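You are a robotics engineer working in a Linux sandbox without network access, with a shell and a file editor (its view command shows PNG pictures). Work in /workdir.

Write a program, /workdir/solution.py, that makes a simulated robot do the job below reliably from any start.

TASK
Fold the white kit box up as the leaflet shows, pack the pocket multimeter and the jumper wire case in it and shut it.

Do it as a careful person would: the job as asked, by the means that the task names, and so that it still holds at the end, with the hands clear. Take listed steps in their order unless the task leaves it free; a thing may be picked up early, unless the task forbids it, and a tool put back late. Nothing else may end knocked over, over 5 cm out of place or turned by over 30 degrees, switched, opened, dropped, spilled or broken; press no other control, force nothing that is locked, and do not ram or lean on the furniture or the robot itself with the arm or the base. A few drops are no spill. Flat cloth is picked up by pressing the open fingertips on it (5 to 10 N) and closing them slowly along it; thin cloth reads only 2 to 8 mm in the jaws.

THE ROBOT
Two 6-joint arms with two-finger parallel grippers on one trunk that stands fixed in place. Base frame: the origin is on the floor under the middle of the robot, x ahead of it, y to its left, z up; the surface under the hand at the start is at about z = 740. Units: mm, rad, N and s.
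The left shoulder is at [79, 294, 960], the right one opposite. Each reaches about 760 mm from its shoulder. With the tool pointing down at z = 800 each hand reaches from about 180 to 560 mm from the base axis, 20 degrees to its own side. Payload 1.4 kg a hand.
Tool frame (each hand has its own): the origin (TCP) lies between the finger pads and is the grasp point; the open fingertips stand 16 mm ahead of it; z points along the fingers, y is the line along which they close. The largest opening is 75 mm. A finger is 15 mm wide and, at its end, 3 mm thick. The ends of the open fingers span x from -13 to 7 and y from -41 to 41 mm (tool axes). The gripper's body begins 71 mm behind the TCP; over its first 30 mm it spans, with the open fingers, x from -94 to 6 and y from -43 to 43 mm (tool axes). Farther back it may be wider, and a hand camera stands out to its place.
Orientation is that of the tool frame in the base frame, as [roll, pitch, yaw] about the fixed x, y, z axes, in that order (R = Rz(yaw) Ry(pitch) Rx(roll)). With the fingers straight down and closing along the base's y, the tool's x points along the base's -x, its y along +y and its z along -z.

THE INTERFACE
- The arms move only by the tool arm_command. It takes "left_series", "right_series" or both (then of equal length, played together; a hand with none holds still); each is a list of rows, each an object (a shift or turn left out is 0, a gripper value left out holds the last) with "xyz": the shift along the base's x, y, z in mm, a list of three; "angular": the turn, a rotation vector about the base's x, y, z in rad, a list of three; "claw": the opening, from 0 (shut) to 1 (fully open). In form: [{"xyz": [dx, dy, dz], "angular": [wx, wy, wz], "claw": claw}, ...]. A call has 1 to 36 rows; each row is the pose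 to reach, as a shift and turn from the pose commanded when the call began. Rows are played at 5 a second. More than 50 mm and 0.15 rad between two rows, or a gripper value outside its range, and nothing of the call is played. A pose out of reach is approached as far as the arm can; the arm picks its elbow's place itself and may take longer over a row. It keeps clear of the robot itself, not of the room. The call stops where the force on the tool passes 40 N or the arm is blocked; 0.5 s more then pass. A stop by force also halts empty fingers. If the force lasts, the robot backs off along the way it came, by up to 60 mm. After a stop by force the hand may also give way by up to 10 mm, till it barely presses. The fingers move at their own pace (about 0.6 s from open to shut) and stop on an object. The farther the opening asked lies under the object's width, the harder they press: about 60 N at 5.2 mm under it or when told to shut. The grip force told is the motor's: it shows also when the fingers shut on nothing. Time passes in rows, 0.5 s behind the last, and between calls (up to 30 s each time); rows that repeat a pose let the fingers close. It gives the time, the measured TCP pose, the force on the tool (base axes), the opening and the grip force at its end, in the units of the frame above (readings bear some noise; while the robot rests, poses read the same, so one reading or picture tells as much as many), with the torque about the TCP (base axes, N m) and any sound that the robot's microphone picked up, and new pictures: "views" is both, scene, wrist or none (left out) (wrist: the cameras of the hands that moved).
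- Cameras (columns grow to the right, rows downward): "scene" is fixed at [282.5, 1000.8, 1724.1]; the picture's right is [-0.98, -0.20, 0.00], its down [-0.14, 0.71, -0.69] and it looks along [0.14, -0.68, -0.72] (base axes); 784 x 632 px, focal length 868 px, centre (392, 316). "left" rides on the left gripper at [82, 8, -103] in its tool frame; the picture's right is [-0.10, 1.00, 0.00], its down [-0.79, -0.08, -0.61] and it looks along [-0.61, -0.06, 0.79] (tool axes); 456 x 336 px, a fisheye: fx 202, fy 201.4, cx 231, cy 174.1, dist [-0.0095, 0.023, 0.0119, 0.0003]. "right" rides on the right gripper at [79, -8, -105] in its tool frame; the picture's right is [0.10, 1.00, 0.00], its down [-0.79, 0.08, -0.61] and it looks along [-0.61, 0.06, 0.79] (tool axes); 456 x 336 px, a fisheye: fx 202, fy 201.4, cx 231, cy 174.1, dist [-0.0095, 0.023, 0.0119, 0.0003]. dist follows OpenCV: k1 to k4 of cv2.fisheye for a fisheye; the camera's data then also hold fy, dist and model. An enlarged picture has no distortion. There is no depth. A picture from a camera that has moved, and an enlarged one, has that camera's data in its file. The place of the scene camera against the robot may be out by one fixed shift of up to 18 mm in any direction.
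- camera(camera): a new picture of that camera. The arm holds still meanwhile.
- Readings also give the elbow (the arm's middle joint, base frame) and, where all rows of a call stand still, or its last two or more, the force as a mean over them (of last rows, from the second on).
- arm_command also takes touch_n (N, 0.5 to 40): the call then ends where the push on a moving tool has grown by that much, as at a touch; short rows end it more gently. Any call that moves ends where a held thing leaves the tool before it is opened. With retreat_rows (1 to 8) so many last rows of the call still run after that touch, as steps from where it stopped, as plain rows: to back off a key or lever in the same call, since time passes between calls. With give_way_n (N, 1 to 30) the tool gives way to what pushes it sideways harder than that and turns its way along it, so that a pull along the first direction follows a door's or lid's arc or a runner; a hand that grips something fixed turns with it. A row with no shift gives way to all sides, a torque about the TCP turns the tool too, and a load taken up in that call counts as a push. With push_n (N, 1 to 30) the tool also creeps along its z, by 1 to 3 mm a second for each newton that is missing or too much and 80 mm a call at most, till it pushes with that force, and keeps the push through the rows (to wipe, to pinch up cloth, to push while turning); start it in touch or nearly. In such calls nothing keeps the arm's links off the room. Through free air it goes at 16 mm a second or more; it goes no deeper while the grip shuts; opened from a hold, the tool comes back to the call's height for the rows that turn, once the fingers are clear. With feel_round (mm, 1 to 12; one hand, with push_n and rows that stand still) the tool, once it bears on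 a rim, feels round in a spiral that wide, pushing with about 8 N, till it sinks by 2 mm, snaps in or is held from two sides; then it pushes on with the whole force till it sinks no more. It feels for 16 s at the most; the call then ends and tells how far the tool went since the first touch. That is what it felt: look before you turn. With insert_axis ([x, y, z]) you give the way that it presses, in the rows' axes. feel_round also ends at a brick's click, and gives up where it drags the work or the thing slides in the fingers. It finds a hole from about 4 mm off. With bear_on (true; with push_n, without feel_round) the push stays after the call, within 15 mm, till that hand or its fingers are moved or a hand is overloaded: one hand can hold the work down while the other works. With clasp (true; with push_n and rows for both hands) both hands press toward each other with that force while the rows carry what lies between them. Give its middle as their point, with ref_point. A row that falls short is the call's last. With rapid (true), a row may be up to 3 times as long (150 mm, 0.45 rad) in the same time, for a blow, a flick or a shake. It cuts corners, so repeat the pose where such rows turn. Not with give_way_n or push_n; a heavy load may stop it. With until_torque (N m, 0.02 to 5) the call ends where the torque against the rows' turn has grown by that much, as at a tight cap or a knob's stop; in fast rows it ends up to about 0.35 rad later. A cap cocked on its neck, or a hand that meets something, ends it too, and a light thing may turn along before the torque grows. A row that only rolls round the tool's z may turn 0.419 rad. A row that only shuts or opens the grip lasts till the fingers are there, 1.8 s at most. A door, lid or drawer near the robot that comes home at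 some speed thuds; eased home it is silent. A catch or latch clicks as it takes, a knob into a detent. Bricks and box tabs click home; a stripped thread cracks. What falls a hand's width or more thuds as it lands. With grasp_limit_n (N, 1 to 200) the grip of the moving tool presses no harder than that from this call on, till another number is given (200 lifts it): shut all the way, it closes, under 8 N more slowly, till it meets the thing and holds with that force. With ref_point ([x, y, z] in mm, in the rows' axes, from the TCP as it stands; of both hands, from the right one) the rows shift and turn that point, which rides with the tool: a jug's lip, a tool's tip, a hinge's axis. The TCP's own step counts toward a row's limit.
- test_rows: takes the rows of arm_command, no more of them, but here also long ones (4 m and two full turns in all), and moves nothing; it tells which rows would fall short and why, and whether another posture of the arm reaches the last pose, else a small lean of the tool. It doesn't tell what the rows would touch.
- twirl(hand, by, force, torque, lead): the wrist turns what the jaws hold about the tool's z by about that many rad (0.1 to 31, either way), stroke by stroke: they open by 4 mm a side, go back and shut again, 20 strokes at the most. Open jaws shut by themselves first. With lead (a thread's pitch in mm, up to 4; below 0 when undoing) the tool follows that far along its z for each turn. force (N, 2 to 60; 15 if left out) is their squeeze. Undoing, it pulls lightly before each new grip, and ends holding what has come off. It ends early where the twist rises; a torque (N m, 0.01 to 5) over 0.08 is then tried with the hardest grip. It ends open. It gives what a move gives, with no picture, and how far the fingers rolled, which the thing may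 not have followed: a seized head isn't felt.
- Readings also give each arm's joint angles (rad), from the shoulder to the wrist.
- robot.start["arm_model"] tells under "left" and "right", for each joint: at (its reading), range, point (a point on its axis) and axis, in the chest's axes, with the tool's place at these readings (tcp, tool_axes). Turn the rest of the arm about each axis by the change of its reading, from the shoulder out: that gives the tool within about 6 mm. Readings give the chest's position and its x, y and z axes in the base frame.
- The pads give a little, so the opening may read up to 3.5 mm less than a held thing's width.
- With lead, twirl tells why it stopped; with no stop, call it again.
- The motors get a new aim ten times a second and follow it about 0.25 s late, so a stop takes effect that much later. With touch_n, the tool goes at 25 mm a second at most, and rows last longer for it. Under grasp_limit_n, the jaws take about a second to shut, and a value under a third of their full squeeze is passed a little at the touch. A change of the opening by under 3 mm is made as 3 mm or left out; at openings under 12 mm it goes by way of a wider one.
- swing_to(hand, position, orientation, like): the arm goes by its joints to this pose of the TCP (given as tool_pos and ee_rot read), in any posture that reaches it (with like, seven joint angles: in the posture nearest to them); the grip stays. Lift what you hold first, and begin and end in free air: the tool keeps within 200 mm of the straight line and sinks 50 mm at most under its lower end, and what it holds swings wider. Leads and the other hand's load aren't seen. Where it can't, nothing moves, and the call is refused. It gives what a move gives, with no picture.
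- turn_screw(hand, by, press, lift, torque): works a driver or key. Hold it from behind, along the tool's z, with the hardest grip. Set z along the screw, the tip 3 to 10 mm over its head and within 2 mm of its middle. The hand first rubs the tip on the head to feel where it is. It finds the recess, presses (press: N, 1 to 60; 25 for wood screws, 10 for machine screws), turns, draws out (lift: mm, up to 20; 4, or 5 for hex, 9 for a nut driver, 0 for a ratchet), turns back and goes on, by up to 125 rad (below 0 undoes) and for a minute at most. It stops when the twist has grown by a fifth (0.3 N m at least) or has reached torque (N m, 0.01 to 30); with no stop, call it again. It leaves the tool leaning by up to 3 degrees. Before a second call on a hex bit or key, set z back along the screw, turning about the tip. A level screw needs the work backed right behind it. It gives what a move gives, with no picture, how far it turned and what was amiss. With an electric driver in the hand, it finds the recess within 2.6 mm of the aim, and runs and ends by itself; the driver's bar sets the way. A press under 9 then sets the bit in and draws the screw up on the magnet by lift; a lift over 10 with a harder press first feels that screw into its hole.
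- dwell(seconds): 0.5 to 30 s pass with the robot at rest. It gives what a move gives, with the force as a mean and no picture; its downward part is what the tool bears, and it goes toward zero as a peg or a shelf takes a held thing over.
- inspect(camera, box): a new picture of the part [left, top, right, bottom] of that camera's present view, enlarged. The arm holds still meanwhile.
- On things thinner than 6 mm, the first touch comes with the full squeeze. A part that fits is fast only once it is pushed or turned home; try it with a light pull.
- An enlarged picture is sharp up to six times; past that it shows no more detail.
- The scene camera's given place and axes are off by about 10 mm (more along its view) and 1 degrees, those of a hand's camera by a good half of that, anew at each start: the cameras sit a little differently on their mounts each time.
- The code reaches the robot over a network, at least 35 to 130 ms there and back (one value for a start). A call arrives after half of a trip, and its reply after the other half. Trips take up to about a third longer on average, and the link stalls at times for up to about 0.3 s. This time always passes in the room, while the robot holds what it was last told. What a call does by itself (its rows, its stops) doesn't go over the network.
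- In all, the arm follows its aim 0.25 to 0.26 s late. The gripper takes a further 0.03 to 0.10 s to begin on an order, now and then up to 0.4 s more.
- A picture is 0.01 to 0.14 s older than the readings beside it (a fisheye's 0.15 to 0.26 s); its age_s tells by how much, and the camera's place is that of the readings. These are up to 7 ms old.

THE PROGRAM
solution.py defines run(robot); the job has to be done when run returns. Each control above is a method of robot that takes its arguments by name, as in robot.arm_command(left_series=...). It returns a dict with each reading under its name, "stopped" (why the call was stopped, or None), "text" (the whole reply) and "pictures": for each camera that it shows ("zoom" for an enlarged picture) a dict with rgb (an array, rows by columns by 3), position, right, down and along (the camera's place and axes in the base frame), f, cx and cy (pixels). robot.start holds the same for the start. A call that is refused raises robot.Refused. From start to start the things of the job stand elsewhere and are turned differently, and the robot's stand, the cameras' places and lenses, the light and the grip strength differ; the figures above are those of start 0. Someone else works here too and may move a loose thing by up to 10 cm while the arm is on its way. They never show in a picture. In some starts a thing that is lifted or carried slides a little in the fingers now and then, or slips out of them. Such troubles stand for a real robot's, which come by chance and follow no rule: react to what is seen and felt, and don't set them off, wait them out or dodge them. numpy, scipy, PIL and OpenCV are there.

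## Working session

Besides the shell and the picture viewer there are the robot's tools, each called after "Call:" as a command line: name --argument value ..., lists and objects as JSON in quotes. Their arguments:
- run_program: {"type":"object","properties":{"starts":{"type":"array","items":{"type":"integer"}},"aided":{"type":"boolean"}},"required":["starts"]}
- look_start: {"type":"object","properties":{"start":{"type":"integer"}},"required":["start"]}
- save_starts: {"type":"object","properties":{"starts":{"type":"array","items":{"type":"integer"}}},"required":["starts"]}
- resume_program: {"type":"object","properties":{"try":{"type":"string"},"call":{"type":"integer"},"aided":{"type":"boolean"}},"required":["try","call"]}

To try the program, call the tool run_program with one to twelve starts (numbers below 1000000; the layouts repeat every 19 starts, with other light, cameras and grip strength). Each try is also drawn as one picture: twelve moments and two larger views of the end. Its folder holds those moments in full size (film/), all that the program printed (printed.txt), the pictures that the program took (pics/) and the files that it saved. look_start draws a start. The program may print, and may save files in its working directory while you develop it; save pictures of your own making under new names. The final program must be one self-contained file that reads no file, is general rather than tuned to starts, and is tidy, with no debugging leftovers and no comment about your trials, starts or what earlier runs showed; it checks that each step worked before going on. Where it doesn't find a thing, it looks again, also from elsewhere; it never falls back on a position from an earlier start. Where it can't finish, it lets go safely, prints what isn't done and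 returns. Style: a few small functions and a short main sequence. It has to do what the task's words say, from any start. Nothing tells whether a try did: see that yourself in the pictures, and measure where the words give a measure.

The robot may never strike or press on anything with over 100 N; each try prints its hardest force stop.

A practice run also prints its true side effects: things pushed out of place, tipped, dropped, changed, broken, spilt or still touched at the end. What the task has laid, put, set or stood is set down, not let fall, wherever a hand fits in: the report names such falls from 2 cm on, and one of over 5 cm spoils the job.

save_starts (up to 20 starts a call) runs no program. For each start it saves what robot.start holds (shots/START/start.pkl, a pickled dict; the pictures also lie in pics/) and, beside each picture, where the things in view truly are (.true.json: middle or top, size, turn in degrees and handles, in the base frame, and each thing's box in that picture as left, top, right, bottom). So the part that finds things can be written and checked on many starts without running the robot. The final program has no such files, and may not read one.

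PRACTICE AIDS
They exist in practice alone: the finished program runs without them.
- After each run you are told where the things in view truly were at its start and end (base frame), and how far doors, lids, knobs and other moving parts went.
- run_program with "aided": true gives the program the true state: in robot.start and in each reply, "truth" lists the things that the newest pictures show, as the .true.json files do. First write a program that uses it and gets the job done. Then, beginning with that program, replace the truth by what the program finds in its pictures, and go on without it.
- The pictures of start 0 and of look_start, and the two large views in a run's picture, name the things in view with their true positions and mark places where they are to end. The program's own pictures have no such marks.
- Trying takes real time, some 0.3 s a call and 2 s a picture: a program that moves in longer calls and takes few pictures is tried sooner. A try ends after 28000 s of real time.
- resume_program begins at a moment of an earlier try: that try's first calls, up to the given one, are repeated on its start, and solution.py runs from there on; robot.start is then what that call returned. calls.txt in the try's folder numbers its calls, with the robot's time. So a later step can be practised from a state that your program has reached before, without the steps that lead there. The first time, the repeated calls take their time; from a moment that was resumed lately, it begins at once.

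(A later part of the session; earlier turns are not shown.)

```bash
cd /workdir && cat src/d_folding.py
```

```text
# ---------------------------------------------------------------- folding

class Grasp(NamedTuple):
    """A way to come at a panel: with which hand, where along its crease, slanted how far and which way round."""
    hand: str
    along: float
    skew: float
    flip: int

    def step(self, crease, point, lean, width, finger=0, force=np.zeros(3)):
        """The fingers parallel to a panel folded by lean, with a fingertip (1 inner, -1 outer, 0 both) at the point."""
        out, slant = ray(lean), ray(self.skew)
        z = -out * slant[0] + Z * slant[1]
        x = self.flip * (out * slant[1] + Z * slant[0])
        axes = np.array([x, cross(z, x), z]).T
        corner = np.interp(x @ out, (-0.1, 0.1), (5, -8)) if abs(self.skew) < 45 else TIP[0]
        tip = np.array([corner, finger * width / 2 * (axes[:, 1] @ ray(lean + 90)), TIP[2]])
        return Step(crease @ pose(axes, point + self.along * Z - axes @ tip), width, force, tip)

    def astride(self, crease, angle, radius, width, force=np.zeros(3)):
        return self.step(crease, radius * ray(angle), angle, width, force=force)


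def grasps(hands, alongs, skews, cheap_skew=8):
    middle = np.mean(alongs)
    return [(skew / cheap_skew + abs(along - middle) / 30, Grasp(hand, along, sign * skew, -sign))
            for hand in hands for along in alongs for skew in skews for sign in (1, -1)]


def approach(rig, hand, steps, choice):
    """Go to the first of the steps, look at the box from there, and work the steps out anew."""
    rig.worker = hand
    rig.travel(hand, steps(choice)[0][0])
    look(rig, hand)
    return steps(choice)


def touching(axes, point, toward, width=0, force=0):
    """The step in which the shut fingertips, coming along `toward`, touch a face at the point and push on it."""
    corners = np.array([(x, y, 16) for x in (-8, 5) for y in (-3, 3)])
    reach = corners @ axes.T @ toward
    tip = corners[reach > reach.max() - 1].mean(0)
    return Step(pose(axes, point - axes @ tip), width, force * toward, tip)


HOLDING_PLACES = {'left': [('base', 50), ('back wall', 108), ('lid', 165)],
                  'right': [*(('base', y) for y in (50, 25, 0, -25, -60)), ('front wall', -108), ('inner wall', -158)]}


def holds(rig, hand, force=18):
    """Ways for a hand to press the box down where it lies flat, leaning out of the other hand's way."""
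    away = heading(rig.box.frame) + 90 * SIDE[hand]
    places = [(abs(x) / 30 + abs(y - 50) / 30, apply(rig.box.frames[panel], (x, y, CARD)))
              for panel, y in HOLDING_PLACES[hand] for x in (0, -45, 45)]
    return [(cost + (45 - tilt) / 5 + abs(swing) / 15 + abs(abs(roll) - 90) / 15,
             touching(pointing(away + swing, tilt, roll), place, -Z, force=force))
            for cost, place in places if place[2] < TABLE + CARD + 1.5 and on_top(rig.table, place) > 10
            for swing in (0, -30, 30) for tilt in (45, 35, 25) for roll in (90, -90, 55, -55, 125, -125)]


def room_while_held(rig, hands, moving, sweep):
    """A function that tells the room that a hand has for its steps, with the other one holding the box."""
    stands = {other(hand): [rig.arms[hand].bulk([step]) for _, step in holds(rig, hand)
                            if rig.alone(hand, [step], also=sweep) > 6] for hand in map(other, hands)}

    def room(hand, steps):
        own, bulk, between = rig.alone(hand, steps, moving=[moving]), rig.arms[hand].bulk(steps), -9
        for stand in stands[hand] if own > -2 else ():
            between = max(between, apart(bulk, stand))
            if between > min(own, 20):
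                break
        return own if own < -2 else min(own, between)

    return room


def hold(rig, hand, work, sweep=()):
    """A hand presses the box down where it leaves room for the other hand's steps and for what they sweep along."""
    arm, mate = rig.arms[hand], rig.arms[other(hand)].bulk(work)
    if not rig.idle(hand) and rig.clearance(hand, [arm.step], mate=mate, also=sweep) > 4:
        return
    step = best_of('hold the box', holds(rig, hand), lambda s: min(
        rig.clearance(hand, [s], mate=mate, also=sweep), rig.alone(hand, [s, s.lifted(60)])))
    rig.give_way(other(hand), [step.lifted(30), step])
    rig.travel(hand, step.lifted(60))
    rig.move(hand, [step.lifted(10)], pace=20, squeeze=FIRM)
    rig.move(hand, [step.lifted(-4)], pace=4)
    rig.move(hand, [step], pace=16)


class Edge(NamedTuple):
    """A panel's free edge: how far it lies from the crease, where along it and by which hands it may be taken."""
    depth: float
    alongs: tuple
    hands: tuple
    moment: float = 130  # what it takes to fold the crease, in N mm
    rock: float = 26  # by how many degrees the hand rocks to lift the edge


EDGES = {'right side': Edge(47, (-40, 0, 40), HANDS), 'left side': Edge(47, (-40, 0, 40), HANDS),
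         'wall top': Edge(50.5, (-15, 0, 15), ('right',), rock=34), 'lid flap': Edge(38.3, (-30, 0, 30), ('left',)),
         'right lid wing': Edge(38.2, (50, 65, 80), ('left',), 85), 'left lid wing': Edge(38.2, (-50, -65, -80), ('left',), 85)}
LOW_EDGE = 15  # an edge that lies lower over the table is nipped up before it is taken


def free_edge(box, name):
    """How far from a panel's crease its free edge lies, and at what angle. The wall's top ends with the inner wall."""
    if name != 'wall top':
        return EDGES[name].depth, box.angles[name]
    x, y, _ = apply(inverse(box.crease(name)) @ box.frames['inner wall'], (0, -179, CARD / 2))
    return np.hypot(x, y), np.degrees(np.arctan2(y, x))


def edge_height(box, name):
    depth, angle = free_edge(box, name)
    return apply(box.crease(name), depth * ray(angle))[2] - TABLE


def nip(rig, name, gap=6, force=24):
    """Raise a flat panel's edge off the table: one finger pins the card inside the crease, the other lifts the edge.

    The first lift is short, as only the very fingertip has hold. Each further one gets lower under the edge."""
    depth, alongs, hands, _, rock = EDGES[name]
    width = min(depth + gap + 20, WIDEST - 2)
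    pin, level = np.array([depth + gap - width, CARD / 2, 0]), 90 - np.degrees(CARD / width)

    def pressing(grasp, lean, opening, inward=0):
        """While the hand is level, the outer finger bears some of the force."""
        crease = rig.box.crease(name)
        step = grasp.step(crease, pin, level + lean, opening, 1, -force * Z - inward * crease[:3, 0])
        return step._replace(at=step.at * (1, 1 if lean > 0 else 0.4, 1))

    def steps(grasp):
        down = pressing(grasp, -1, width)
        return [down.lifted(50), down.lifted(8), down], [pressing(grasp, rock - 3, depth + 5)]

    def shutting(*leans):
        return [pressing(grasp, lean, width - gap, 7)._replace(width=0) for lean in leans]

    def lift(lean):
        """Returns whether the jaws kept hold of the edge."""
        nonlocal force
        (_, near, down), _ = steps(grasp)
        rig.move(hand, [near], pace=20, rest=1, squeeze=FIRM)
        rig.settle(hand)
        rig.move(hand, [down.lifted(-5)], pace=4)
        stopped = rig.play(hand, [down], pace=14)
        for _ in range(3):
            before = arm.width
            stopped = stopped or rig.play(hand, shutting(-1), pace=14, rest=2, squeeze=16)
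            if before - 1.5 < arm.width or arm.width < width - gap - 3:
                break
        peek(rig, ' closed', hand)
        for leans, rest in (((2, 8), 0), ((14,), 0), ((lean,), 8)):
            if arm.width > depth - 12 and not stopped:
                stopped = rig.play(hand, shutting(*leans), 4, rest) and not rest
        held = arm.width > depth - 12 and not stopped
        force *= 0.88 if stopped else 1
        peek(rig, 'rocked', hand)
        rig.play(hand, [arm.step._replace(width=min(max(arm.width, depth) + 12, WIDEST))], rest=1)
        rig.move(hand, [arm.step.lifted(4)], pace=20)
        arm.trim *= 0
        return held

    def room(grasp):
        outer_finger = apply(rig.box.crease(name), (depth + gap, 0, grasp.along))
        return min(rig.alone(grasp.hand, sum(steps(grasp), [])), 3 * on_top(rig.table, outer_finger) - 12)

    grasp = best_of('raise the ' + name, grasps(hands, alongs, (0, 12, 24), 2), room)
    hand, arm, lifts = grasp.hand, rig.arms[grasp.hand], 0
    if len(hands) == 1:
        hold(rig, other(hand), sum(steps(grasp), []))
    else:
        rig.park(other(hand))
    approach(rig, hand, steps, grasp)
    for _ in range(5):
        if lifts < 3:
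            lifts += lift(rock if lifts else 0.73 * rock)
    rig.move(hand, [arm.step.lifted(45)], pace=20)
    angle = 24 if lifts > 1 else 10
    rig.belief.expect({name: angle / 4, 'inner wall': angle * 0.75} if name == 'wall top' else {name: angle})


def pinching(grasp, box, name, lean=84):
    """Steps that take a raised edge between the jaws: the outer pad carries it up while they close."""
    crease, (depth, now) = box.crease(name), free_edge(box, name)
    bite = min(depth * ray(now)[1] - 2, 15)
    ready = grasp.step(crease, depth * ray(now) - bite * ray(lean) + 9 * X, lean, 56, -1)
    closing, inward = [], -crease[:3, 0]
    for width in (32, 20, 11, 3):
        angle = max(now, lean - np.degrees(np.arctan2(width - 3, bite)))
        step = grasp.step(crease, depth * ray(angle) - bite * ray(lean) - ray(lean + 90), lean, width, -1)
        closing.append(step._replace(width=0, force=2 * inward - 2 * Z if width > 11 else 2.5 * inward))
    return [ready.back(55), ready.back(8), ready, ready.moved(11 * inward)._replace(force=2 * inward)], closing, depth - bite


def grip_card(rig, hand, most=9):
    if not 1 < rig.grip(hand, 0) < most:
        raise Failed('the card does not lie flat in the jaws')


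def release(rig, hand, leaving):
    rig.move(hand, leaving[:1], rest=2)
    rig.move(hand, leaving[1:], pace=20)


def pinch(rig, hand, name, opened, closing):
    if edge_height(rig.box, name) < 11:
        raise Failed(f'the {name} lies too low to be taken')
    rig.belief.expect(rolled(5, 40) if name == 'wall top' else {name: 40}, 12)
    rig.move(hand, opened[:2], pace=20)
    rig.move(hand, opened[2:3], pace=4)
    rig.settle(hand, 1.5)
    rig.move(hand, opened[3:], pace=6)
    rig.move(hand, closing[:1], pace=50, rest=7, squeeze=14)
    rig.move(hand, closing[1:], pace=4)
    rig.arms[hand].trim *= 0
    grip_card(rig, hand, 6.5)
    peek(rig, ' pinched', hand)


def swinging(grasp, crease, start, end, radius, moment=0):
    return [grasp.astride(crease, angle, radius, 0, moment / radius * crease[:3, :3] @ ray(angle + 90))
            for angle in np.linspace(start, end, 2 + int(abs(end - start) / 10))]


def bend(rig, name, peak, force):
    """Take a raised panel between the jaws and crease it far enough over that it springs back to about upright."""
    depth, alongs, hands, moment, _ = EDGES[name]
    if edge_height(rig.box, name) < LOW_EDGE:
        nip(rig, name)
    radius, sweep = depth - 12, rig.box.sweep(name, (60, 90, 120, 150))
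    room = room_while_held(rig, hands, name, sweep)

    def steps(grasp):
        crease = rig.box.crease(name)

        def pressing(angle, lean, width, push):
            total = moment / radius * ray(angle + 90) * (angle > 120) - push * Y - 2.4 * X * (push > 0)
            return grasp.step(crease, radius * ray(angle) + CARD / 2 * ray(angle - 90), lean, width, -1, crease[:3, :3] @ total)

        opened, closing, bitten = pinching(grasp, rig.box, name)
        down = [pressing(125, 123, 15, 0), pressing(141, 112, 15, force / 4), pressing((141 + peak) / 2, 101, 22, force * 0.6),
                pressing(peak, 92, 22, force)]
        back = [pressing(140, 92, 26, 0), pressing(115, 92, 30, 0), pressing(0.53 * peak, 92, 34, 0)]
        return opened, closing, swinging(grasp, crease, 85, 124, bitten, moment), down, back + [back[-1].back(50)]

    grasp = best_of('bend the ' + name, grasps(hands, alongs, (0, 15, 25, 35)),
                    lambda g: room(g.hand, sum(steps(g), [])[::2]))
    hand = grasp.hand
    hold(rig, other(hand), sum(steps(grasp), [])[::2], sweep)
    opened, closing, over, down, back = approach(rig, hand, steps, grasp)
    pinch(rig, hand, name, opened, closing)
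    rig.move(hand, over, pace=20)
    rig.move(hand, down[:1], pace=50, rest=1)
    peek(rig, 'in', hand)
    rig.move(hand, down[1:], pace=10)
    rig.wait(7)
    peek(rig, 'peak', hand)
    rig.arms[hand].trim *= 0
    rig.move(hand, back, pace=14)
    rig.belief.expect({name: 0.59 * peak, **{ear: -15 for ear, panel in PANELS.items() if panel.parent == name}})


def bend_flap(rig, name, peak=129):
    """Crease the flap so that it rests short of square, to spring against the front wall and hold the lid shut."""
    _, alongs, (hand,), *_ = EDGES[name]
    if edge_height(rig.box, name) < LOW_EDGE:
        nip(rig, name)

    def steps(grasp):
        crease = rig.box.crease(name)
        opened, closing, radius = pinching(grasp, rig.box, name)
        back = swinging(grasp, crease, peak, 0.62 * peak, radius)
        loose = back[-1]._replace(width=30)
        return opened, closing, swinging(grasp, crease, 85, peak, radius), back, [loose, loose.back(50)]

    grasp = best_of('bend the flap', grasps([hand], alongs, (0, 15, 25)),
                    lambda g: rig.alone(hand, sum(steps(g), [])[::2], moving=[name]))
    hold(rig, other(hand), sum(steps(grasp)[:3], []), rig.box.sweep(name, (90, peak)))
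    opened, closing, over, back, leaving = approach(rig, hand, steps, grasp)
    pinch(rig, hand, name, opened, closing)
    rig.move(hand, over, pace=20)
    rig.settle(hand, 3)
    rig.wait(7)
    peek(rig, 'peak', hand)
    rig.arms[hand].trim *= 0
    rig.move(hand, back, pace=20)
    release(rig, hand, leaving)
    rig.belief.expect({name: 0.59 * peak})


def fold_ear(rig, name, radius=39):
    """Take an ear between the jaws from above, and roll it round its upright crease.

    It is lifted a little meanwhile, so that its tip passes over the slot in the base."""
    hand, side = 'right' if 'front' in name else 'left', PANELS[name].parent
    up, sweep = np.sign(rig.box.crease(name)[2, 2]), rig.box.sweep(name, (90, 120, 150))
    room = room_while_held(rig, [hand], side, sweep)

    def steps(choice):
        grasp, ahead, peak = choice
        crease, now = rig.box.crease(name), rig.box.angles[name]
        opened = grasp.step(crease, radius * ray(now), now + ahead, 44)
        lean = ray(max(rig.box.angles[side] - 82, 0))[1]
        over, back = ([step.moved(lean * max((step.pose[:3, 3] - crease[:3, 3]) @ crease[:3, 1], 0) * Z)
                       for step in swinging(grasp, crease, *ends, radius)] for ends in ((now + ahead, peak), (peak, 0.58 * peak)))
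        loose = back[-1]._replace(width=24)
        return [opened.back(35), opened], over, back, [loose, loose.back(35)]

    options = [(abs(slant) / 5 + ahead / 4 + (peak < 150) * 20 + (150 - peak) / 4,
                (Grasp(hand, 27 * up, -up * (90 + slant), flip), ahead, peak))
               for slant in (0, -8, 8, -15, 15, -22) for flip in (1, -1) for ahead in (0, 20, 40, 55) for peak in (150, 135, 120, 90)
               if peak > min(1.7 * rig.box.angles[name] + 10, 149)]
    choice = best_of('fold the ' + name, options, lambda c: room(hand, sum(steps(c), [])[::2]))
    hold(rig, other(hand), sum(steps(choice), [])[::2], sweep)
    coming, over, back, leaving = approach(rig, hand, steps, choice)
    rig.move(hand, coming, pace=15)
    rig.move(hand, over[:1], pace=5, squeeze=FIRM)
    grip_card(rig, hand)
    rig.move(hand, over[1:], pace=25)
    rig.wait(6)
    peek(rig, 'peak', hand)
    jammed = rig.arms[hand].width > 7
    rig.move(hand, back, pace=25)
    release(rig, hand, leaving)
    rig.belief.expect({name: 0.585 * (94 if jammed else choice[2])}, 3)


def rolled(wall, top):
    """The front wall at one angle, and another shared by the two creases at that wall's top."""
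    return {'front wall': wall, 'wall top': top / 2, 'inner wall': top / 2}


def raise_front(rig, name):
    """Take the inner wall by its edge and draw the front wall up against the ears."""
    if edge_height(rig.box, 'wall top') < LOW_EDGE:
        nip(rig, 'wall top')

    def steps(grasp):
        box = rig.box
        opened, closing, radius = pinching(grasp, box, 'wall top')

        def at(wall, top, force):
            return grasp.astride(box.folded(rolled(wall, top)).crease('inner wall'), top / 2, radius - 3, 0, force)

        up = [at(wall, 82 - wall * 0.8, wall / 25 * box.frame[:3, :3] @ (0, ray(wall)[1], ray(wall)[0]))
              for wall in np.linspace(0, 88, 8)]
        loose = at(54, 14, 0 * Z)._replace(width=30)
        return opened, closing, up, [at(70, 14, 0 * Z), at(54, 14, 0 * Z)], [loose, loose.back(50)]

    grasp = best_of('raise the ' + name, grasps(['right'], (-15, 0, 15), (0, 15, 25)),
                    lambda g: rig.alone('right', sum(steps(g), [])[::2], moving=[name]))
    hold(rig, 'left', sum(steps(grasp), [])[::2])
    opened, closing, up, back, leaving = approach(rig, 'right', steps, grasp)
    pinch(rig, 'right', 'wall top', opened, closing)
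    rig.move('right', up, pace=12)
    rig.wait(6)
    peek(rig, 'peak', 'right')
    rig.move('right', back, pace=12)
    release(rig, 'right', leaving)
    rig.belief.expect(rolled(50, 24))


def roll_over(rig):
    """One finger rolls the inner wall over the ears, the other backs the front wall; then they squeeze both."""
    def steps(grasp):
        box, crease = rig.box, rig.box.crease('front wall')

        def at(inward, height, width, lean=90, push=(0, 0), finger=1):
            return grasp.step(crease, np.array([-inward, height, 0]), lean, width, finger, -crease[:3, :3] @ (*push, 0))

        def behind(wall, off, lean):
            inner = inverse(crease) @ box.folded({'front wall': wall}).frames['inner wall']
            outward, height, _ = apply(inner, (0, -163.3, CARD / 2 - off))
            return at(-outward, height, 56, lean)

        def under(wall, off, lean, width, push=(0, 0)):
            outward, height, _ = 30 * ray(wall) + (CARD / 2 + off) * ray(wall - 90)
            return at(-outward, height, width, lean, push, -1)

        now = box.angles['front wall']
        if box.angles['wall top'] + box.angles['inner wall'] < 70:
            near = behind(now, 24, 75)
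            over = [behind(now, 10, 75), behind(70, 9, 85), behind(90, 6, 90),
                    at(28, 63, 56, push=(1, 4)), at(30, 48, 56, push=(1, 6)), at(29, 36, 48, push=(0, 7))]
        else:  # a wall that is curled already has to be raised by the outer finger
            near = under(min(now, 55), 12, 55, 74)
            over = [under(min(now, 55), 0, 55, 74), under(70, 0, 55, 74, (3, -1)), under(90, 0, 55, 74, (4, 0)),
                    under(90, 0, 55, 44, (4, 0)), under(90, 0, 73, 38, (3, 4)), under(90, 0, 90, 34, (2, 7))]
        down = [at(24, 26, 28, push=(0, 7)), at(16, 12, 19, push=(0, 5)), at(8, 8, 11, push=(0, 2))]
        down = [step._replace(width=0) for step in down]
        return [near.back(60), near], over, down, [down[-1]._replace(force=-15 * Z)]

    def room(grasp):
        way, shut = sum(steps(grasp), []), rig.box.folded(rolled(90, 180))
        mate = rig.arms['right'].bulk(way[-1:])
        return min(rig.alone('right', way[:-2], moving=['front wall']),
                   max(rig.clearance('left', [step.lifted(4), step], shut, mate=mate) for _, step in props(rig)[::5]))

    grasp = best_of('roll the wall over', grasps(['right'], (-45, 0, 45), (0, 12, 24), 3), room)
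    hold(rig, 'left', sum(steps(grasp), []))
    coming, over, squeezing, holding = approach(rig, 'right', steps, grasp)
    rig.belief.expect(rolled(55, 100), 15)
    rig.move('right', coming, pace=20)
    rig.move('right', over, pace=10)
    peek(rig, 'over', 'right')
    rig.move('right', squeezing[:1], pace=10, rest=3, squeeze=10)
    rig.move('right', squeezing[1:], pace=6, rest=6, squeeze=FIRM)
    rig.move('right', holding, pace=14)
    peek(rig, 'squeezed', 'right')
    if not 6 < rig.arms['right'].width < 16:
        raise Failed('the inner wall did not come down')
    rig.belief.expect({'front wall': 90, 'wall top': 60, 'inner wall': 120}, 4)


def props(rig, opening=14):
    """Ways for the left hand to stand one fingertip on the base, with the other against the inner wall."""
    options = []
    for swing, tilt, roll, x in itertools.product((0, -20, 20), (45, 55, 35), (90, -90), (0, -45, 45)):
        axes = pointing(heading(rig.box.frame) + 90 + swing, tilt, roll)
        corners = np.array([(a, b * (opening / 2 + 3), 16) for a in (-8, 5) for b in (-1, 1)])
        local = corners @ axes.T @ rig.box.frame[:3, :3]
        lowest = corners[np.argsort(local[:, 2])[:2]].mean(0)
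        place = apply(rig.box.frame, (x, -73.3 - local[:, 1].min(), CARD - local[:, 2].min()))
        options.append((abs(swing) / 5 + abs(tilt - 45) / 3, Step(pose(axes, place), opening, -20 * Z, lowest)))
    return options


def prop(rig):
    """The left hand takes the inner wall over from the right one, and holds the base down beside it."""
    inward = rig.box.frame[:3, 1]

    def steps(number):
        step = props(rig)[number][1]
        return ([step.lifted(25).moved(50 * inward), step.lifted(6).moved(12 * inward)],
                [step.lifted(4)._replace(force=-3 * inward), step._replace(force=-3 * inward - 3 * Z)],
                [step._replace(force=-3 * inward + step.force)])

    number = best_of('prop the inner wall', [(cost, k) for k, (cost, _) in enumerate(props(rig))],
                     lambda k: rig.clearance('left', sum(steps(k), [])[::2]))
    coming, against, pressing = approach(rig, 'left', steps, number)
    rig.move('left', coming, pace=15)
    rig.move('left', against, pace=4)
    rig.move('left', pressing, pace=16)
    peek(rig, 'propped', 'left')


def press_home(rig):
    """Press on the front wall's top, and spread the left fingers against the inner wall, till its tabs click."""
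    def steps(choice):
        x, azimuth, tilt, roll = choice
        axes = pointing(heading(rig.box.frame) + azimuth, tilt, roll - azimuth)
        step = Step(pose(axes, apply(rig.box.frame, (x, -72.5, 53)) - axes @ TIP), 0, -28 * Z)
        return [step.lifted(30), step.lifted(8)], [step]

    def spread(*widths):
        for width in widths:
            if not rig.clicks:
                rig.move('left', [propping._replace(width=width)], rest=2)
                peek(rig, 'push', 'left')

    def close_up():
        """Each push drives the left fingertip back a little. Slide it up to the inner wall again."""
        if not rig.clicks:
            rig.move('left', [propping.lifted(1)._replace(force=-6 * inward)], pace=16, rest=2)
            rig.move('left', [propping], pace=16)
            peek(rig, 'seated', 'left')

    propping, inward = rig.arms['left'].step, rig.box.frame[:3, 1]
    loose = rig.arms['right'].step.lifted(0)._replace(width=40)
    rig.move('right', [loose], rest=2, squeeze=FIRM)
    rig.move('right', [loose.lifted(75)], pace=20)
    options = [(tilt / 3 + abs(x) / 30 + abs(abs(roll) - 90) / 10, (x, azimuth, tilt, roll))
               for tilt, azimuth in ((0, 0), (15, -45), (15, -135), (25, 180), (25, 0))
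               for roll in (90, -90, 55, -55, 125, -125) for x in (0, -45, 45)]
    choice = best_of('press the wall home', options, lambda c: rig.clearance('right', sum(steps(c), [])[::2]))
    coming, (middle,) = approach(rig, 'right', steps, choice)
    rig.move('right', coming, pace=10)
    for offset, force, width in ((0, 24, 14), (0, 28, 18), (-3, 28, 21), (2, 30, 18), (-5, 30, 14), (4, 28, 21)):
        step = middle.moved(offset * inward)
        spread(width)
        rig.move('right', [step.lifted(8)], pace=10)
        rig.settle('right', 1.5)
        rig.move('right', [step._replace(force=-3 * Z)], pace=4)
        rig.move('right', [step._replace(force=-force * Z)], pace=12)
        peek(rig, 'press', 'right')
        spread(18, 22, 16, 26, 14)
        close_up()
        spread(21, 14)
        rig.move('right', [step.lifted(0), step.lifted(8)], pace=20)
        if rig.clicks:
            break
    rig.move('right', [step.lifted(60)], pace=20)
    rig.move('left', [propping], rest=2)
    rig.move('left', [propping.lifted(0), propping.back(60)], pace=20)


def lock_front(rig, name):
    rig.clicks = 0
    roll_over(rig)
    prop(rig)
    press_home(rig)
    rig.belief.expect({name: 89, 'wall top': 78, 'inner wall': 101} if rig.clicks else rolled(60, 105), 5)


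def raise_lid(rig, name):
    """Take the lid by a wing and draw the back wall up against the ears."""
    def steps(choice):
        box, (wing, grasp) = rig.box, choice

        def at(wall, lid, force=0):
            raised = box.folded({name: wall, 'lid': lid})
            return grasp.astride(raised.crease(wing), box.angles[wing], 25, 0, force * raised.frames['lid'][:3, 2])

        up = [at(wall, wall / 12, wall / 90) for wall in np.linspace(box.angles[name], 64, 9)]
        opened, loose = up[0]._replace(width=40), at(38, 0)._replace(width=30)
        return [opened.back(50), opened], up, [at(50, 0), at(38, 0)], [loose, loose.back(45)]

    options = [(abs(skew - 35) / 8, (wing, Grasp('left', side * along, side * skew, flip)))
               for wing, side in (('right lid wing', 1), ('left lid wing', -1))
               for along in (40, 60) for skew in (30, 38, 46) for flip in (1, -1)]
    choice = best_of('raise the lid', options, lambda c: rig.alone('left', sum(steps(c), [])[::2], moving=[name]))
    hold(rig, 'right', steps(choice)[1], rig.box.sweep(name, (45, 75)))
    coming, up, back, leaving = approach(rig, 'left', steps, choice)
    rig.move('left', coming, pace=12)
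    grip_card(rig, 'left')
    rig.move('left', up, pace=20)
    rig.wait(6)
    peek(rig, 'peak', 'left')
    rig.move('left', back, pace=20)
    release(rig, 'left', leaving)
    rig.belief.expect({name: 24, 'lid': 0}, 5)
```

```bash
cd /workdir && cat src/e_packing.py src/f_job.py
```

```text
# ---------------------------------------------------------------- packing and shutting

SLOTS = {'pocket multimeter': (42, 4, CARD), 'jumper wire case': (-42, 4, CARD)}
ITEM_SOLE = np.array([(x, y, 0) for x in (-28, 0, 28) for y in np.linspace(-58, 58, 7)])


def gap(blocks, points):
    return min([block.gaps(np.pad(points, ((0, 0), (0, 1)))).min() for block in blocks], default=np.inf)


def taking(frame, flip, tilt, along, cant=0):
    """The step in which the open jaws stand astride a thing's width, tilted along its length and canted across it."""
    axes = (frame @ turn(X, tilt) @ turn(Y, cant) @ turn(Z, 90 * flip) @ turn(Y, 180))[:3, :3]
    return Step(pose(axes, apply(frame, (0, along, 4 + abs(tilt) / 8 + abs(cant) / 2)) - axes @ TIP), WIDEST)


def low_way(rig, name, take, put):
    """Steps that carry an item no higher than it must go to clear what lies on its way."""
    blocks = rig.box.blocks() + [block for block in rig.things.values() if block.name != name]
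    sole = apply(inverse(take.pose) @ rig.things[name].frame, ITEM_SOLE * (1.3, 1.1, 1))
    way = [chain('right', q)[0] for q in np.linspace(joints_for('right', take.pose), joints_for('right', put.pose), 16)]
    way = [shift(0, 0, take.pose[2, 3] - T[2, 3]) @ T for T in way]
    rises = [next((rise for rise in (18, 40) if gap(blocks, apply(T, sole) + rise * Z) > 11), 70) for T in way]
    return [Step(T, 0).lifted(max(rises[max(k - 1, 0):k + 2])) for k, T in enumerate(way)]


def bear(rig, name, steps, pace):
    """Lead the held item through the steps, but stop as soon as it is lost."""
    arm = rig.arms['right']
    for _ in range(3):
        steps = rig.play('right', steps, pace=pace)
        if arm.width < ITEM_SIZES[name][0] - 8:
            rig.things[name] = item_at(name, on_table(*arm.pose[:2, 3], heading(rig.things[name].frame)))
            raise Failed(f'the {name} slipped out')
        if not steps:
            return
    raise Failed(f'the {name} is held up')


def slid(rig, item, face):
    """How a held item has moved in the jaws since they showed this face. Both are given in the tool's frame."""
    picture = Picture(rig, 'right')
    picture.frame = rig.arms['right'].mount
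    frames = [item.frame @ shift(0, 0, rise) @ turn(X, pitch) for rise in range(-16, 9, 2) for pitch in range(-30, 31, 3)]
    found = recognise(item, face, picture, frames, 30) or item
    debug(' slid', (inverse(item.frame) @ found.frame)[:3, 3], np.degrees(rotvec((inverse(item.frame) @ found.frame)[:3, :3])))
    return found.frame @ inverse(item.frame)


def pick_up(rig, name, take):
    """Grip an item. Returns it in the tool's frame, with the face that it shows to the camera there."""
    arm, item = rig.arms['right'], rig.things[name]
    rig.move('right', [take.back(70), take.back(30)], pace=20, squeeze=FIRM)
    rig.settle('right', 1.5)
    rig.move('right', [take], pace=8)
    if abs(rig.grip('right', 0, 30) - ITEM_SIZES[name][0]) > 5:
        raise Failed(f'the jaws missed the {name}')
    peek(rig, 'taken', 'right')
    arm.trim *= 0
    picture, held = Picture(rig, 'right'), item._replace(frame=inverse(take.pose) @ item.frame)
    picture.frame = arm.mount
    return held, face_of(held, picture)


def set_down(rig, name, put):
    loose = put._replace(width=ITEM_SIZES[name][0] + 10)
    bear(rig, name, [put.lifted(12)], 15)
    rig.settle('right', 1.5)
    bear(rig, name, [put.lifted(-2)._replace(force=-2 * Z)], 4)
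    peek(rig, 'down', 'right')
    rig.grip('right', loose.width)
    rig.move('right', [loose.back(70)], pace=20)


def transfer(rig, name, goals):
    """Pick an item up and set it down at one of the goals, which are pairs of cost and frame."""
    def taking_room(way):
        take = taking(rig.things[name].frame, *way)
        return rig.alone('right', [take, take.back(70)], but=[name])

    def putting_room(put):
        return rig.alone('right', [put.lifted(70), put._replace(width=ITEM_SIZES[name][0] + 10)], but=[name])

    ways = [(abs(tilt) / 4 + along / 4 + abs(cant), (flip, tilt, along * -np.sign(tilt), cant))
            for flip in (1, -1) for tilt in (0, 15, -15, 30, -30, 45, -45, 55, -55) for along in (0, 25, 38)[:3 if tilt else 1]
            for cant in (0, 6, -6, 12, -12)]
    rooms = {way: taking_room(way) for _, way in ways}
    options = [(cost + extra, (goal, way)) for cost, way in ways if rooms[way] > -2 for extra, goal in goals]
    goal, way = best_of('carry the ' + name, options, lambda c: min(rooms[c[1]], putting_room(taking(c[0], *c[1][:3]))))
    rig.worker = 'right'
    rig.park('left')
    rig.travel('right', taking(rig.things[name].frame, *way).back(70))
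    rig.astray.add(name)
    picture = Picture(rig, 'right')
    if not spot(rig, name, picture) or taking_room(way) < -2:
        raise Failed(f'the {name} is not where it was')
    rig.faces[name] = face_of(rig.things[name], picture)
    take, put = taking(rig.things[name].frame, *way), taking(goal, *way[:3])._replace(width=0)
    held, face = pick_up(rig, name, take)
    bear(rig, name, low_way(rig, name, take, put), 25)
    peek(rig, 'carried', 'right')
    level = put._replace(pose=put.pose @ inverse(slid(rig, held, face)))
    set_down(rig, name, level if putting_room(level) > 0 else put.moved(level.pose[:3, 3] - put.pose[:3, 3]))
    rig.things[name] = item_at(name, goal)
    seek(rig, name)


def set_aside(rig, name, boxes):
    """Put an item where the right hand reaches it well, clear of the box in each of these places."""
    blocks = sum((box.blocks() for box in boxes), [block for block in rig.things.values() if block.name != name])
    spots = sorted(itertools.product(range(280, 541, 20), range(-400, -179, 20), range(0, 180, 45)),
                   key=lambda spot: np.hypot(spot[0] - 380, spot[1] + 260))
    free = (spot for spot in spots for sole in [apply(on_table(*spot), ITEM_SOLE)]
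            if on_top(rig.table, sole).min() > 12 and gap(blocks, sole + 2 * Z) > 32)
    transfer(rig, name, [(k / 4, on_table(x, y, yaw + turned))
                         for k, (x, y, yaw) in enumerate(itertools.islice(free, 12)) for turned in (0, 180)])


def pack(rig, name):
    try:
        transfer(rig, name, [(0, rig.box.frame @ shift(*SLOTS[name]) @ turn(Z, yaw)) for yaw in (0, 180)])
    except NoRoom:
        set_aside(rig, name, [rig.box])


def pushing(box, axes, wall, lid, radius):
    """The step in which a finger's back bears on the lid from behind."""
    frame = box.folded({'back wall': wall, 'lid': lid}).frames['lid']
    if wall + lid >= 90:
        return touching(axes, apply(frame, (0, 128.7 + radius, 0)), frame[:3, 2])
    corner = apply(frame, (0, 283, 0))
    return touching(axes, corner - (153 - radius) * Z + 3 * box.frame[:3, 1], -box.frame[:3, 1])


def horn_at(box, tilt, roll, x, depth=8):
    """The step in which the shut fingers lie over the front wall's inner edge, as a ramp for the flap."""
    axes = pointing(heading(box.frame) - 90, tilt, roll)
    under = np.array([-1.5, -np.sign(axes[2, 1]) * (3.2 + depth * 0.22), 16 - depth])
    return Step(pose(axes, apply(box.frame, (x, -73.9, 51.5)) - axes @ under), 0)


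def shut_lid(rig, name):
    """The left hand swings the lid over and presses it down, while the right one guides its flap in."""
    def horning(choice):
        horn, outward = horn_at(rig.box, *choice), -6 * rig.box.frame[:3, 1]
        return [horn.moved(30 * Z - outward), horn.moved(-outward)], [horn._replace(force=-2 * Z), horn.back(40)]

    def closing(choice):
        box, (roll, lean) = rig.box, choice
        wall, lid = box.angles['back wall'], box.angles[name]

        def at(wall, lid):
            share = np.clip((wall + lid - 100) / 50, 0, 1)
            return pushing(box, pointing(heading(box.frame) + 90, lean * share, roll), wall, lid, 125 - 20 * share)

        first = at(wall, lid).moved(22 * box.frame[:3, 1])
        up = [at(angle, lid) for angle in np.linspace(wall, 90, 5)]
        return [first.lifted(50), first], up + [at(90, angle) for angle in np.linspace(lid, 68, 8)], [at(90, 78), at(90, 90)]

    def room(choice):
        horn, (coming, over, down) = horning(choice[0])[1], closing(choice[1])
        return min(rig.clearance('left', (coming + over)[::2] + down, moving=['back wall'], mate=rig.arms['right'].bulk(horn)),
                   rig.alone('right', horn))

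    options = [(tilt - 30 + abs(x) / 8 + (lean - 25) / 3, ((tilt, flip, x), (roll, lean))) for tilt, flip, x, roll, lean
               in itertools.product((30, 35), (90, -90), (0, -25, 25), (90, -90), (25, 35))]
    choice = best_of('shut the lid', options, room)
    coming, (horn, withdrawn) = approach(rig, 'right', horning, choice[0])
    rig.move('right', coming, pace=8, squeeze=FIRM)
    rig.settle('right')
    rig.move('right', [horn], pace=3)
    peek(rig, 'horn', 'right')
    coming, over, (almost, shut) = approach(rig, 'left', closing, choice[1])
    ahead = -rig.box.frame[:3, 1]
    rig.move('left', coming, pace=15, squeeze=FIRM)
    rig.move('left', over, pace=12)
    peek(rig, 'over', 'left')
    for force in (2, 5, 8, 12):
        rig.move('left', [almost._replace(force=force * (ahead / 4 - Z))], pace=8, rest=2)
    peek(rig, 'pressed', 'left')
    rig.move('left', [shut._replace(force=8 * (ahead / 3 - Z))], pace=8)
    rig.move('right', [withdrawn], pace=5)
    peek(rig, 'out', 'left')
    rig.park('right')
    rig.move('left', [shut._replace(force=12 * (ahead / 3 - Z))], pace=8)
    rig.wait(6)
    rig.move('left', [shut], pace=10)
    rig.move('left', [shut.lifted(12)], pace=4)
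    rig.move('left', [shut.lifted(90)], pace=10)
    rig.belief.expect({'back wall': 88, name: 93}, 3)


# ---------------------------------------------------------------- the job

BEST_PLACE = np.array([382, 55, -2])  # where both arms reach all round the box
TRIES = 6


def station(rig):
    """The best place for the box that has the table under it and keeps clear of the leaflet, and how much better it is."""
    box = Box(pose(), rig.box.angles)
    rim = edge_points(box, slice(None, None, 8))
    borne = [(x, y, 0) for x in (-85, 85) for y in (-70, 70)] + [
        apply(box.crease(name), (edge.depth + 18, 0, edge.alongs[1])) for name, edge in EDGES.items() if box.angles[name] < 15]

    def cost(place):
        frame = on_table(*place)
        lacks = -on_top(rig.table, apply(frame, borne)).min(), 22 - gap([rig.things['leaflet']], apply(frame, rim))
        return np.linalg.norm((place - BEST_PLACE) * (1, 0.7, 3)) + 4 * np.maximum(lacks, 0).sum()

    best = min(BEST_PLACE + np.mgrid[-40:61:5, -30:31:15, -14:11:2].reshape(3, -1).T, key=cost)
    return on_table(*best), cost(rig.belief.mean[PLACE_PART]) - cost(best)


def route(rig, goal):
    """The box at places along a way to the goal that keeps clear of the leaflet."""
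    start, shares = rig.box.frame, np.linspace(0, 1, 9)
    routes = [(bow / 5 + abs(power - 1), [
        Box(pose(blend(start, goal, s ** power)[:3, :3], blend(start, goal, s)[:3, 3] - bow * np.sin(np.pi * s) * X),
            rig.box.angles) for s in shares]) for bow in (0, 25, 50) for power in (1, 0.5, 2)]
    return max(routes, key=lambda r: min(gap([rig.things['leaflet']], edge_points(box)) - r[0] for box in r[1][1:]))[1]


def carry(rig, walls, way):
    """Take the box by a standing wall and slide it along the way."""
    def steps(choice):
        wall, grasp = choice
        held = [grasp.astride(box.crease(wall), box.angles[wall], 27, 0) for box in [rig.box] + way[1:]]
        opened, loose = (step._replace(width=30) for step in (held[0], held[-1]))
        return [opened.back(50), opened], held[1:], [loose, loose.back(50)]

    def room(choice):
        coming, _, leaving = steps(choice)
        return min(rig.alone(choice[1].hand, part, box=box, moving=[choice[0]])
                   for part, box in ((coming, way[0]), (leaving, way[-1])))

    options = [(cost, (wall, grasp)) for wall in walls for cost, grasp in grasps(HANDS, (-35, 0, 35), (0, 15, 25, 35))]
    choice = best_of('move the box', options, room)
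    hand = choice[1].hand
    rig.park(other(hand))
    coming, held, leaving = approach(rig, hand, steps, choice)
    rig.move(hand, coming, pace=15)
    grip_card(rig, hand)
    rig.move(hand, held, pace=15, rest=1)
    release(rig, hand, leaving)
    rig.belief.reset(PLACE_PART, (*way[-1].frame[:2, 3], heading(way[-1].frame)), (5, 5, 2))
    overview(rig)


def bring_near(rig):
    """Once a wall stands to take it by, slide the box to where it is best worked on. Items in its way go aside."""
    walls = [name for name in ('right side', 'left side') if rig.box.angles[name] > 70]
    goal, gain = station(rig)
    if walls and gain > 16:
        way = route(rig, goal)
        for name in ITEM_SIZES:
            sole = apply(rig.things[name].frame, ITEM_SOLE) + 2 * Z
            if not packed(rig, name) and min(gap(box.blocks(), sole) - margin for box, margin in zip(way[1:], [8] * 7 + [25])) < 0:
                set_aside(rig, name, way)
                debug_done(rig, 'aside ' + name)
        carry(rig, walls, way)
        debug_done(rig, 'carried')


def packed(rig, name):
    """Whether an item lies in its half of the box, clear of where the lid's flap and wings come down."""
    sole = apply(inverse(rig.box.frame) @ rig.things[name].frame, ITEM_SOLE)
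    return (np.abs(sole - SLOTS[name])[:, :2] < (44, 72)).all()


def withdraw(rig):
    """Lower a held item, open the jaws and take both hands off the work."""
    for hand, arm in rig.arms.items():
        if arm.step.width == 0 and arm.width > 40:
            rig.play(hand, [Step(arm.pose, 0).lifted(TABLE + 22 - arm.pose[2, 3])], pace=8, rest=2)
        if arm.pose[2, 3] < TABLE + 90:
            loose = Step(arm.pose, min(max(arm.width + 14, arm.step.width), WIDEST))
            rig.play(hand, [loose], rest=2)
            rig.play(hand, [loose.back(35), loose.back(35).lifted(40)], pace=15)


def achieve(rig, name, done, action, *arguments):
    """Do a step, and look at what has come of it, until it is done. done is told how often it has been repeated."""
    for attempt in range(TRIES):
        if done(max(attempt - 1, 0)):
            return
        try:
            bring_near(rig)
            action(rig, name, *arguments)
        except (Failed, rig.robot.Refused) as trouble:
            print(f'Trying again, as {trouble}.')
            withdraw(rig)
        picture = overview(rig, [name] if name in PANELS else [])
        for item in ITEM_SIZES:
            if item in rig.astray or gone(rig, item, picture):
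                seek(rig, item)
        debug_done(rig, action.__name__ + ' ' + name)
    if not done(TRIES - 1):
        raise Failed(f'the {name} is not in its place')


def fold(rig, name, least, action, *arguments):
    """Fold a crease to some angle at least. One that will not go that far may stay a little short of it."""
    achieve(rig, name, lambda repeats: rig.box.angles[name] > least - 2 * repeats, action, *arguments)


def fold_up(rig):
    sides = ['right side', 'left side']
    for name in sides if rig.box.frame[0, 3] < 400 else sides[::-1]:
        fold(rig, name, 83, bend, 153, 17)
    for name in ('right front ear', 'left front ear'):
        fold(rig, name, 83, fold_ear)
    fold(rig, 'front wall', 35, raise_front)
    achieve(rig, 'front wall', lambda _: rig.clicks and rig.box.angles['front wall'] > 80, lock_front)
    for name in ('left back ear', 'right back ear'):
        fold(rig, name, 83, fold_ear)
    for name in ('right lid wing', 'left lid wing'):
        fold(rig, name, 87, bend, 165, 8)
    fold(rig, 'lid flap', 68, bend_flap)
    fold(rig, 'back wall', 15, raise_lid)


def pack_up(rig):
    for name in SLOTS:
        achieve(rig, name, lambda _: packed(rig, name), pack)


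def shut_up(rig):
    achieve(rig, 'lid', lambda _: rig.box.angles['back wall'] + rig.box.angles['lid'] > 176, shut_lid)


STAGES = (('finding the things', survey), ('folding the box up', fold_up), ('packing it', pack_up), ('shutting it', shut_up))


def run(robot):
    rig = Rig(robot)
    for number, (_, stage) in enumerate(STAGES):
        try:
            stage(rig)
        except (Failed, robot.Refused) as trouble:
            print(f'Stopped, as {trouble}. Not done:', ', '.join(name for name, _ in STAGES[number:]))
            with contextlib.suppress(Failed, robot.Refused):
                withdraw(rig)
            break
    else:
        print('The box is folded up, packed and shut.')
    for hand in HANDS:
        with contextlib.suppress(Failed, robot.Refused):
            rig.park(hand)
```

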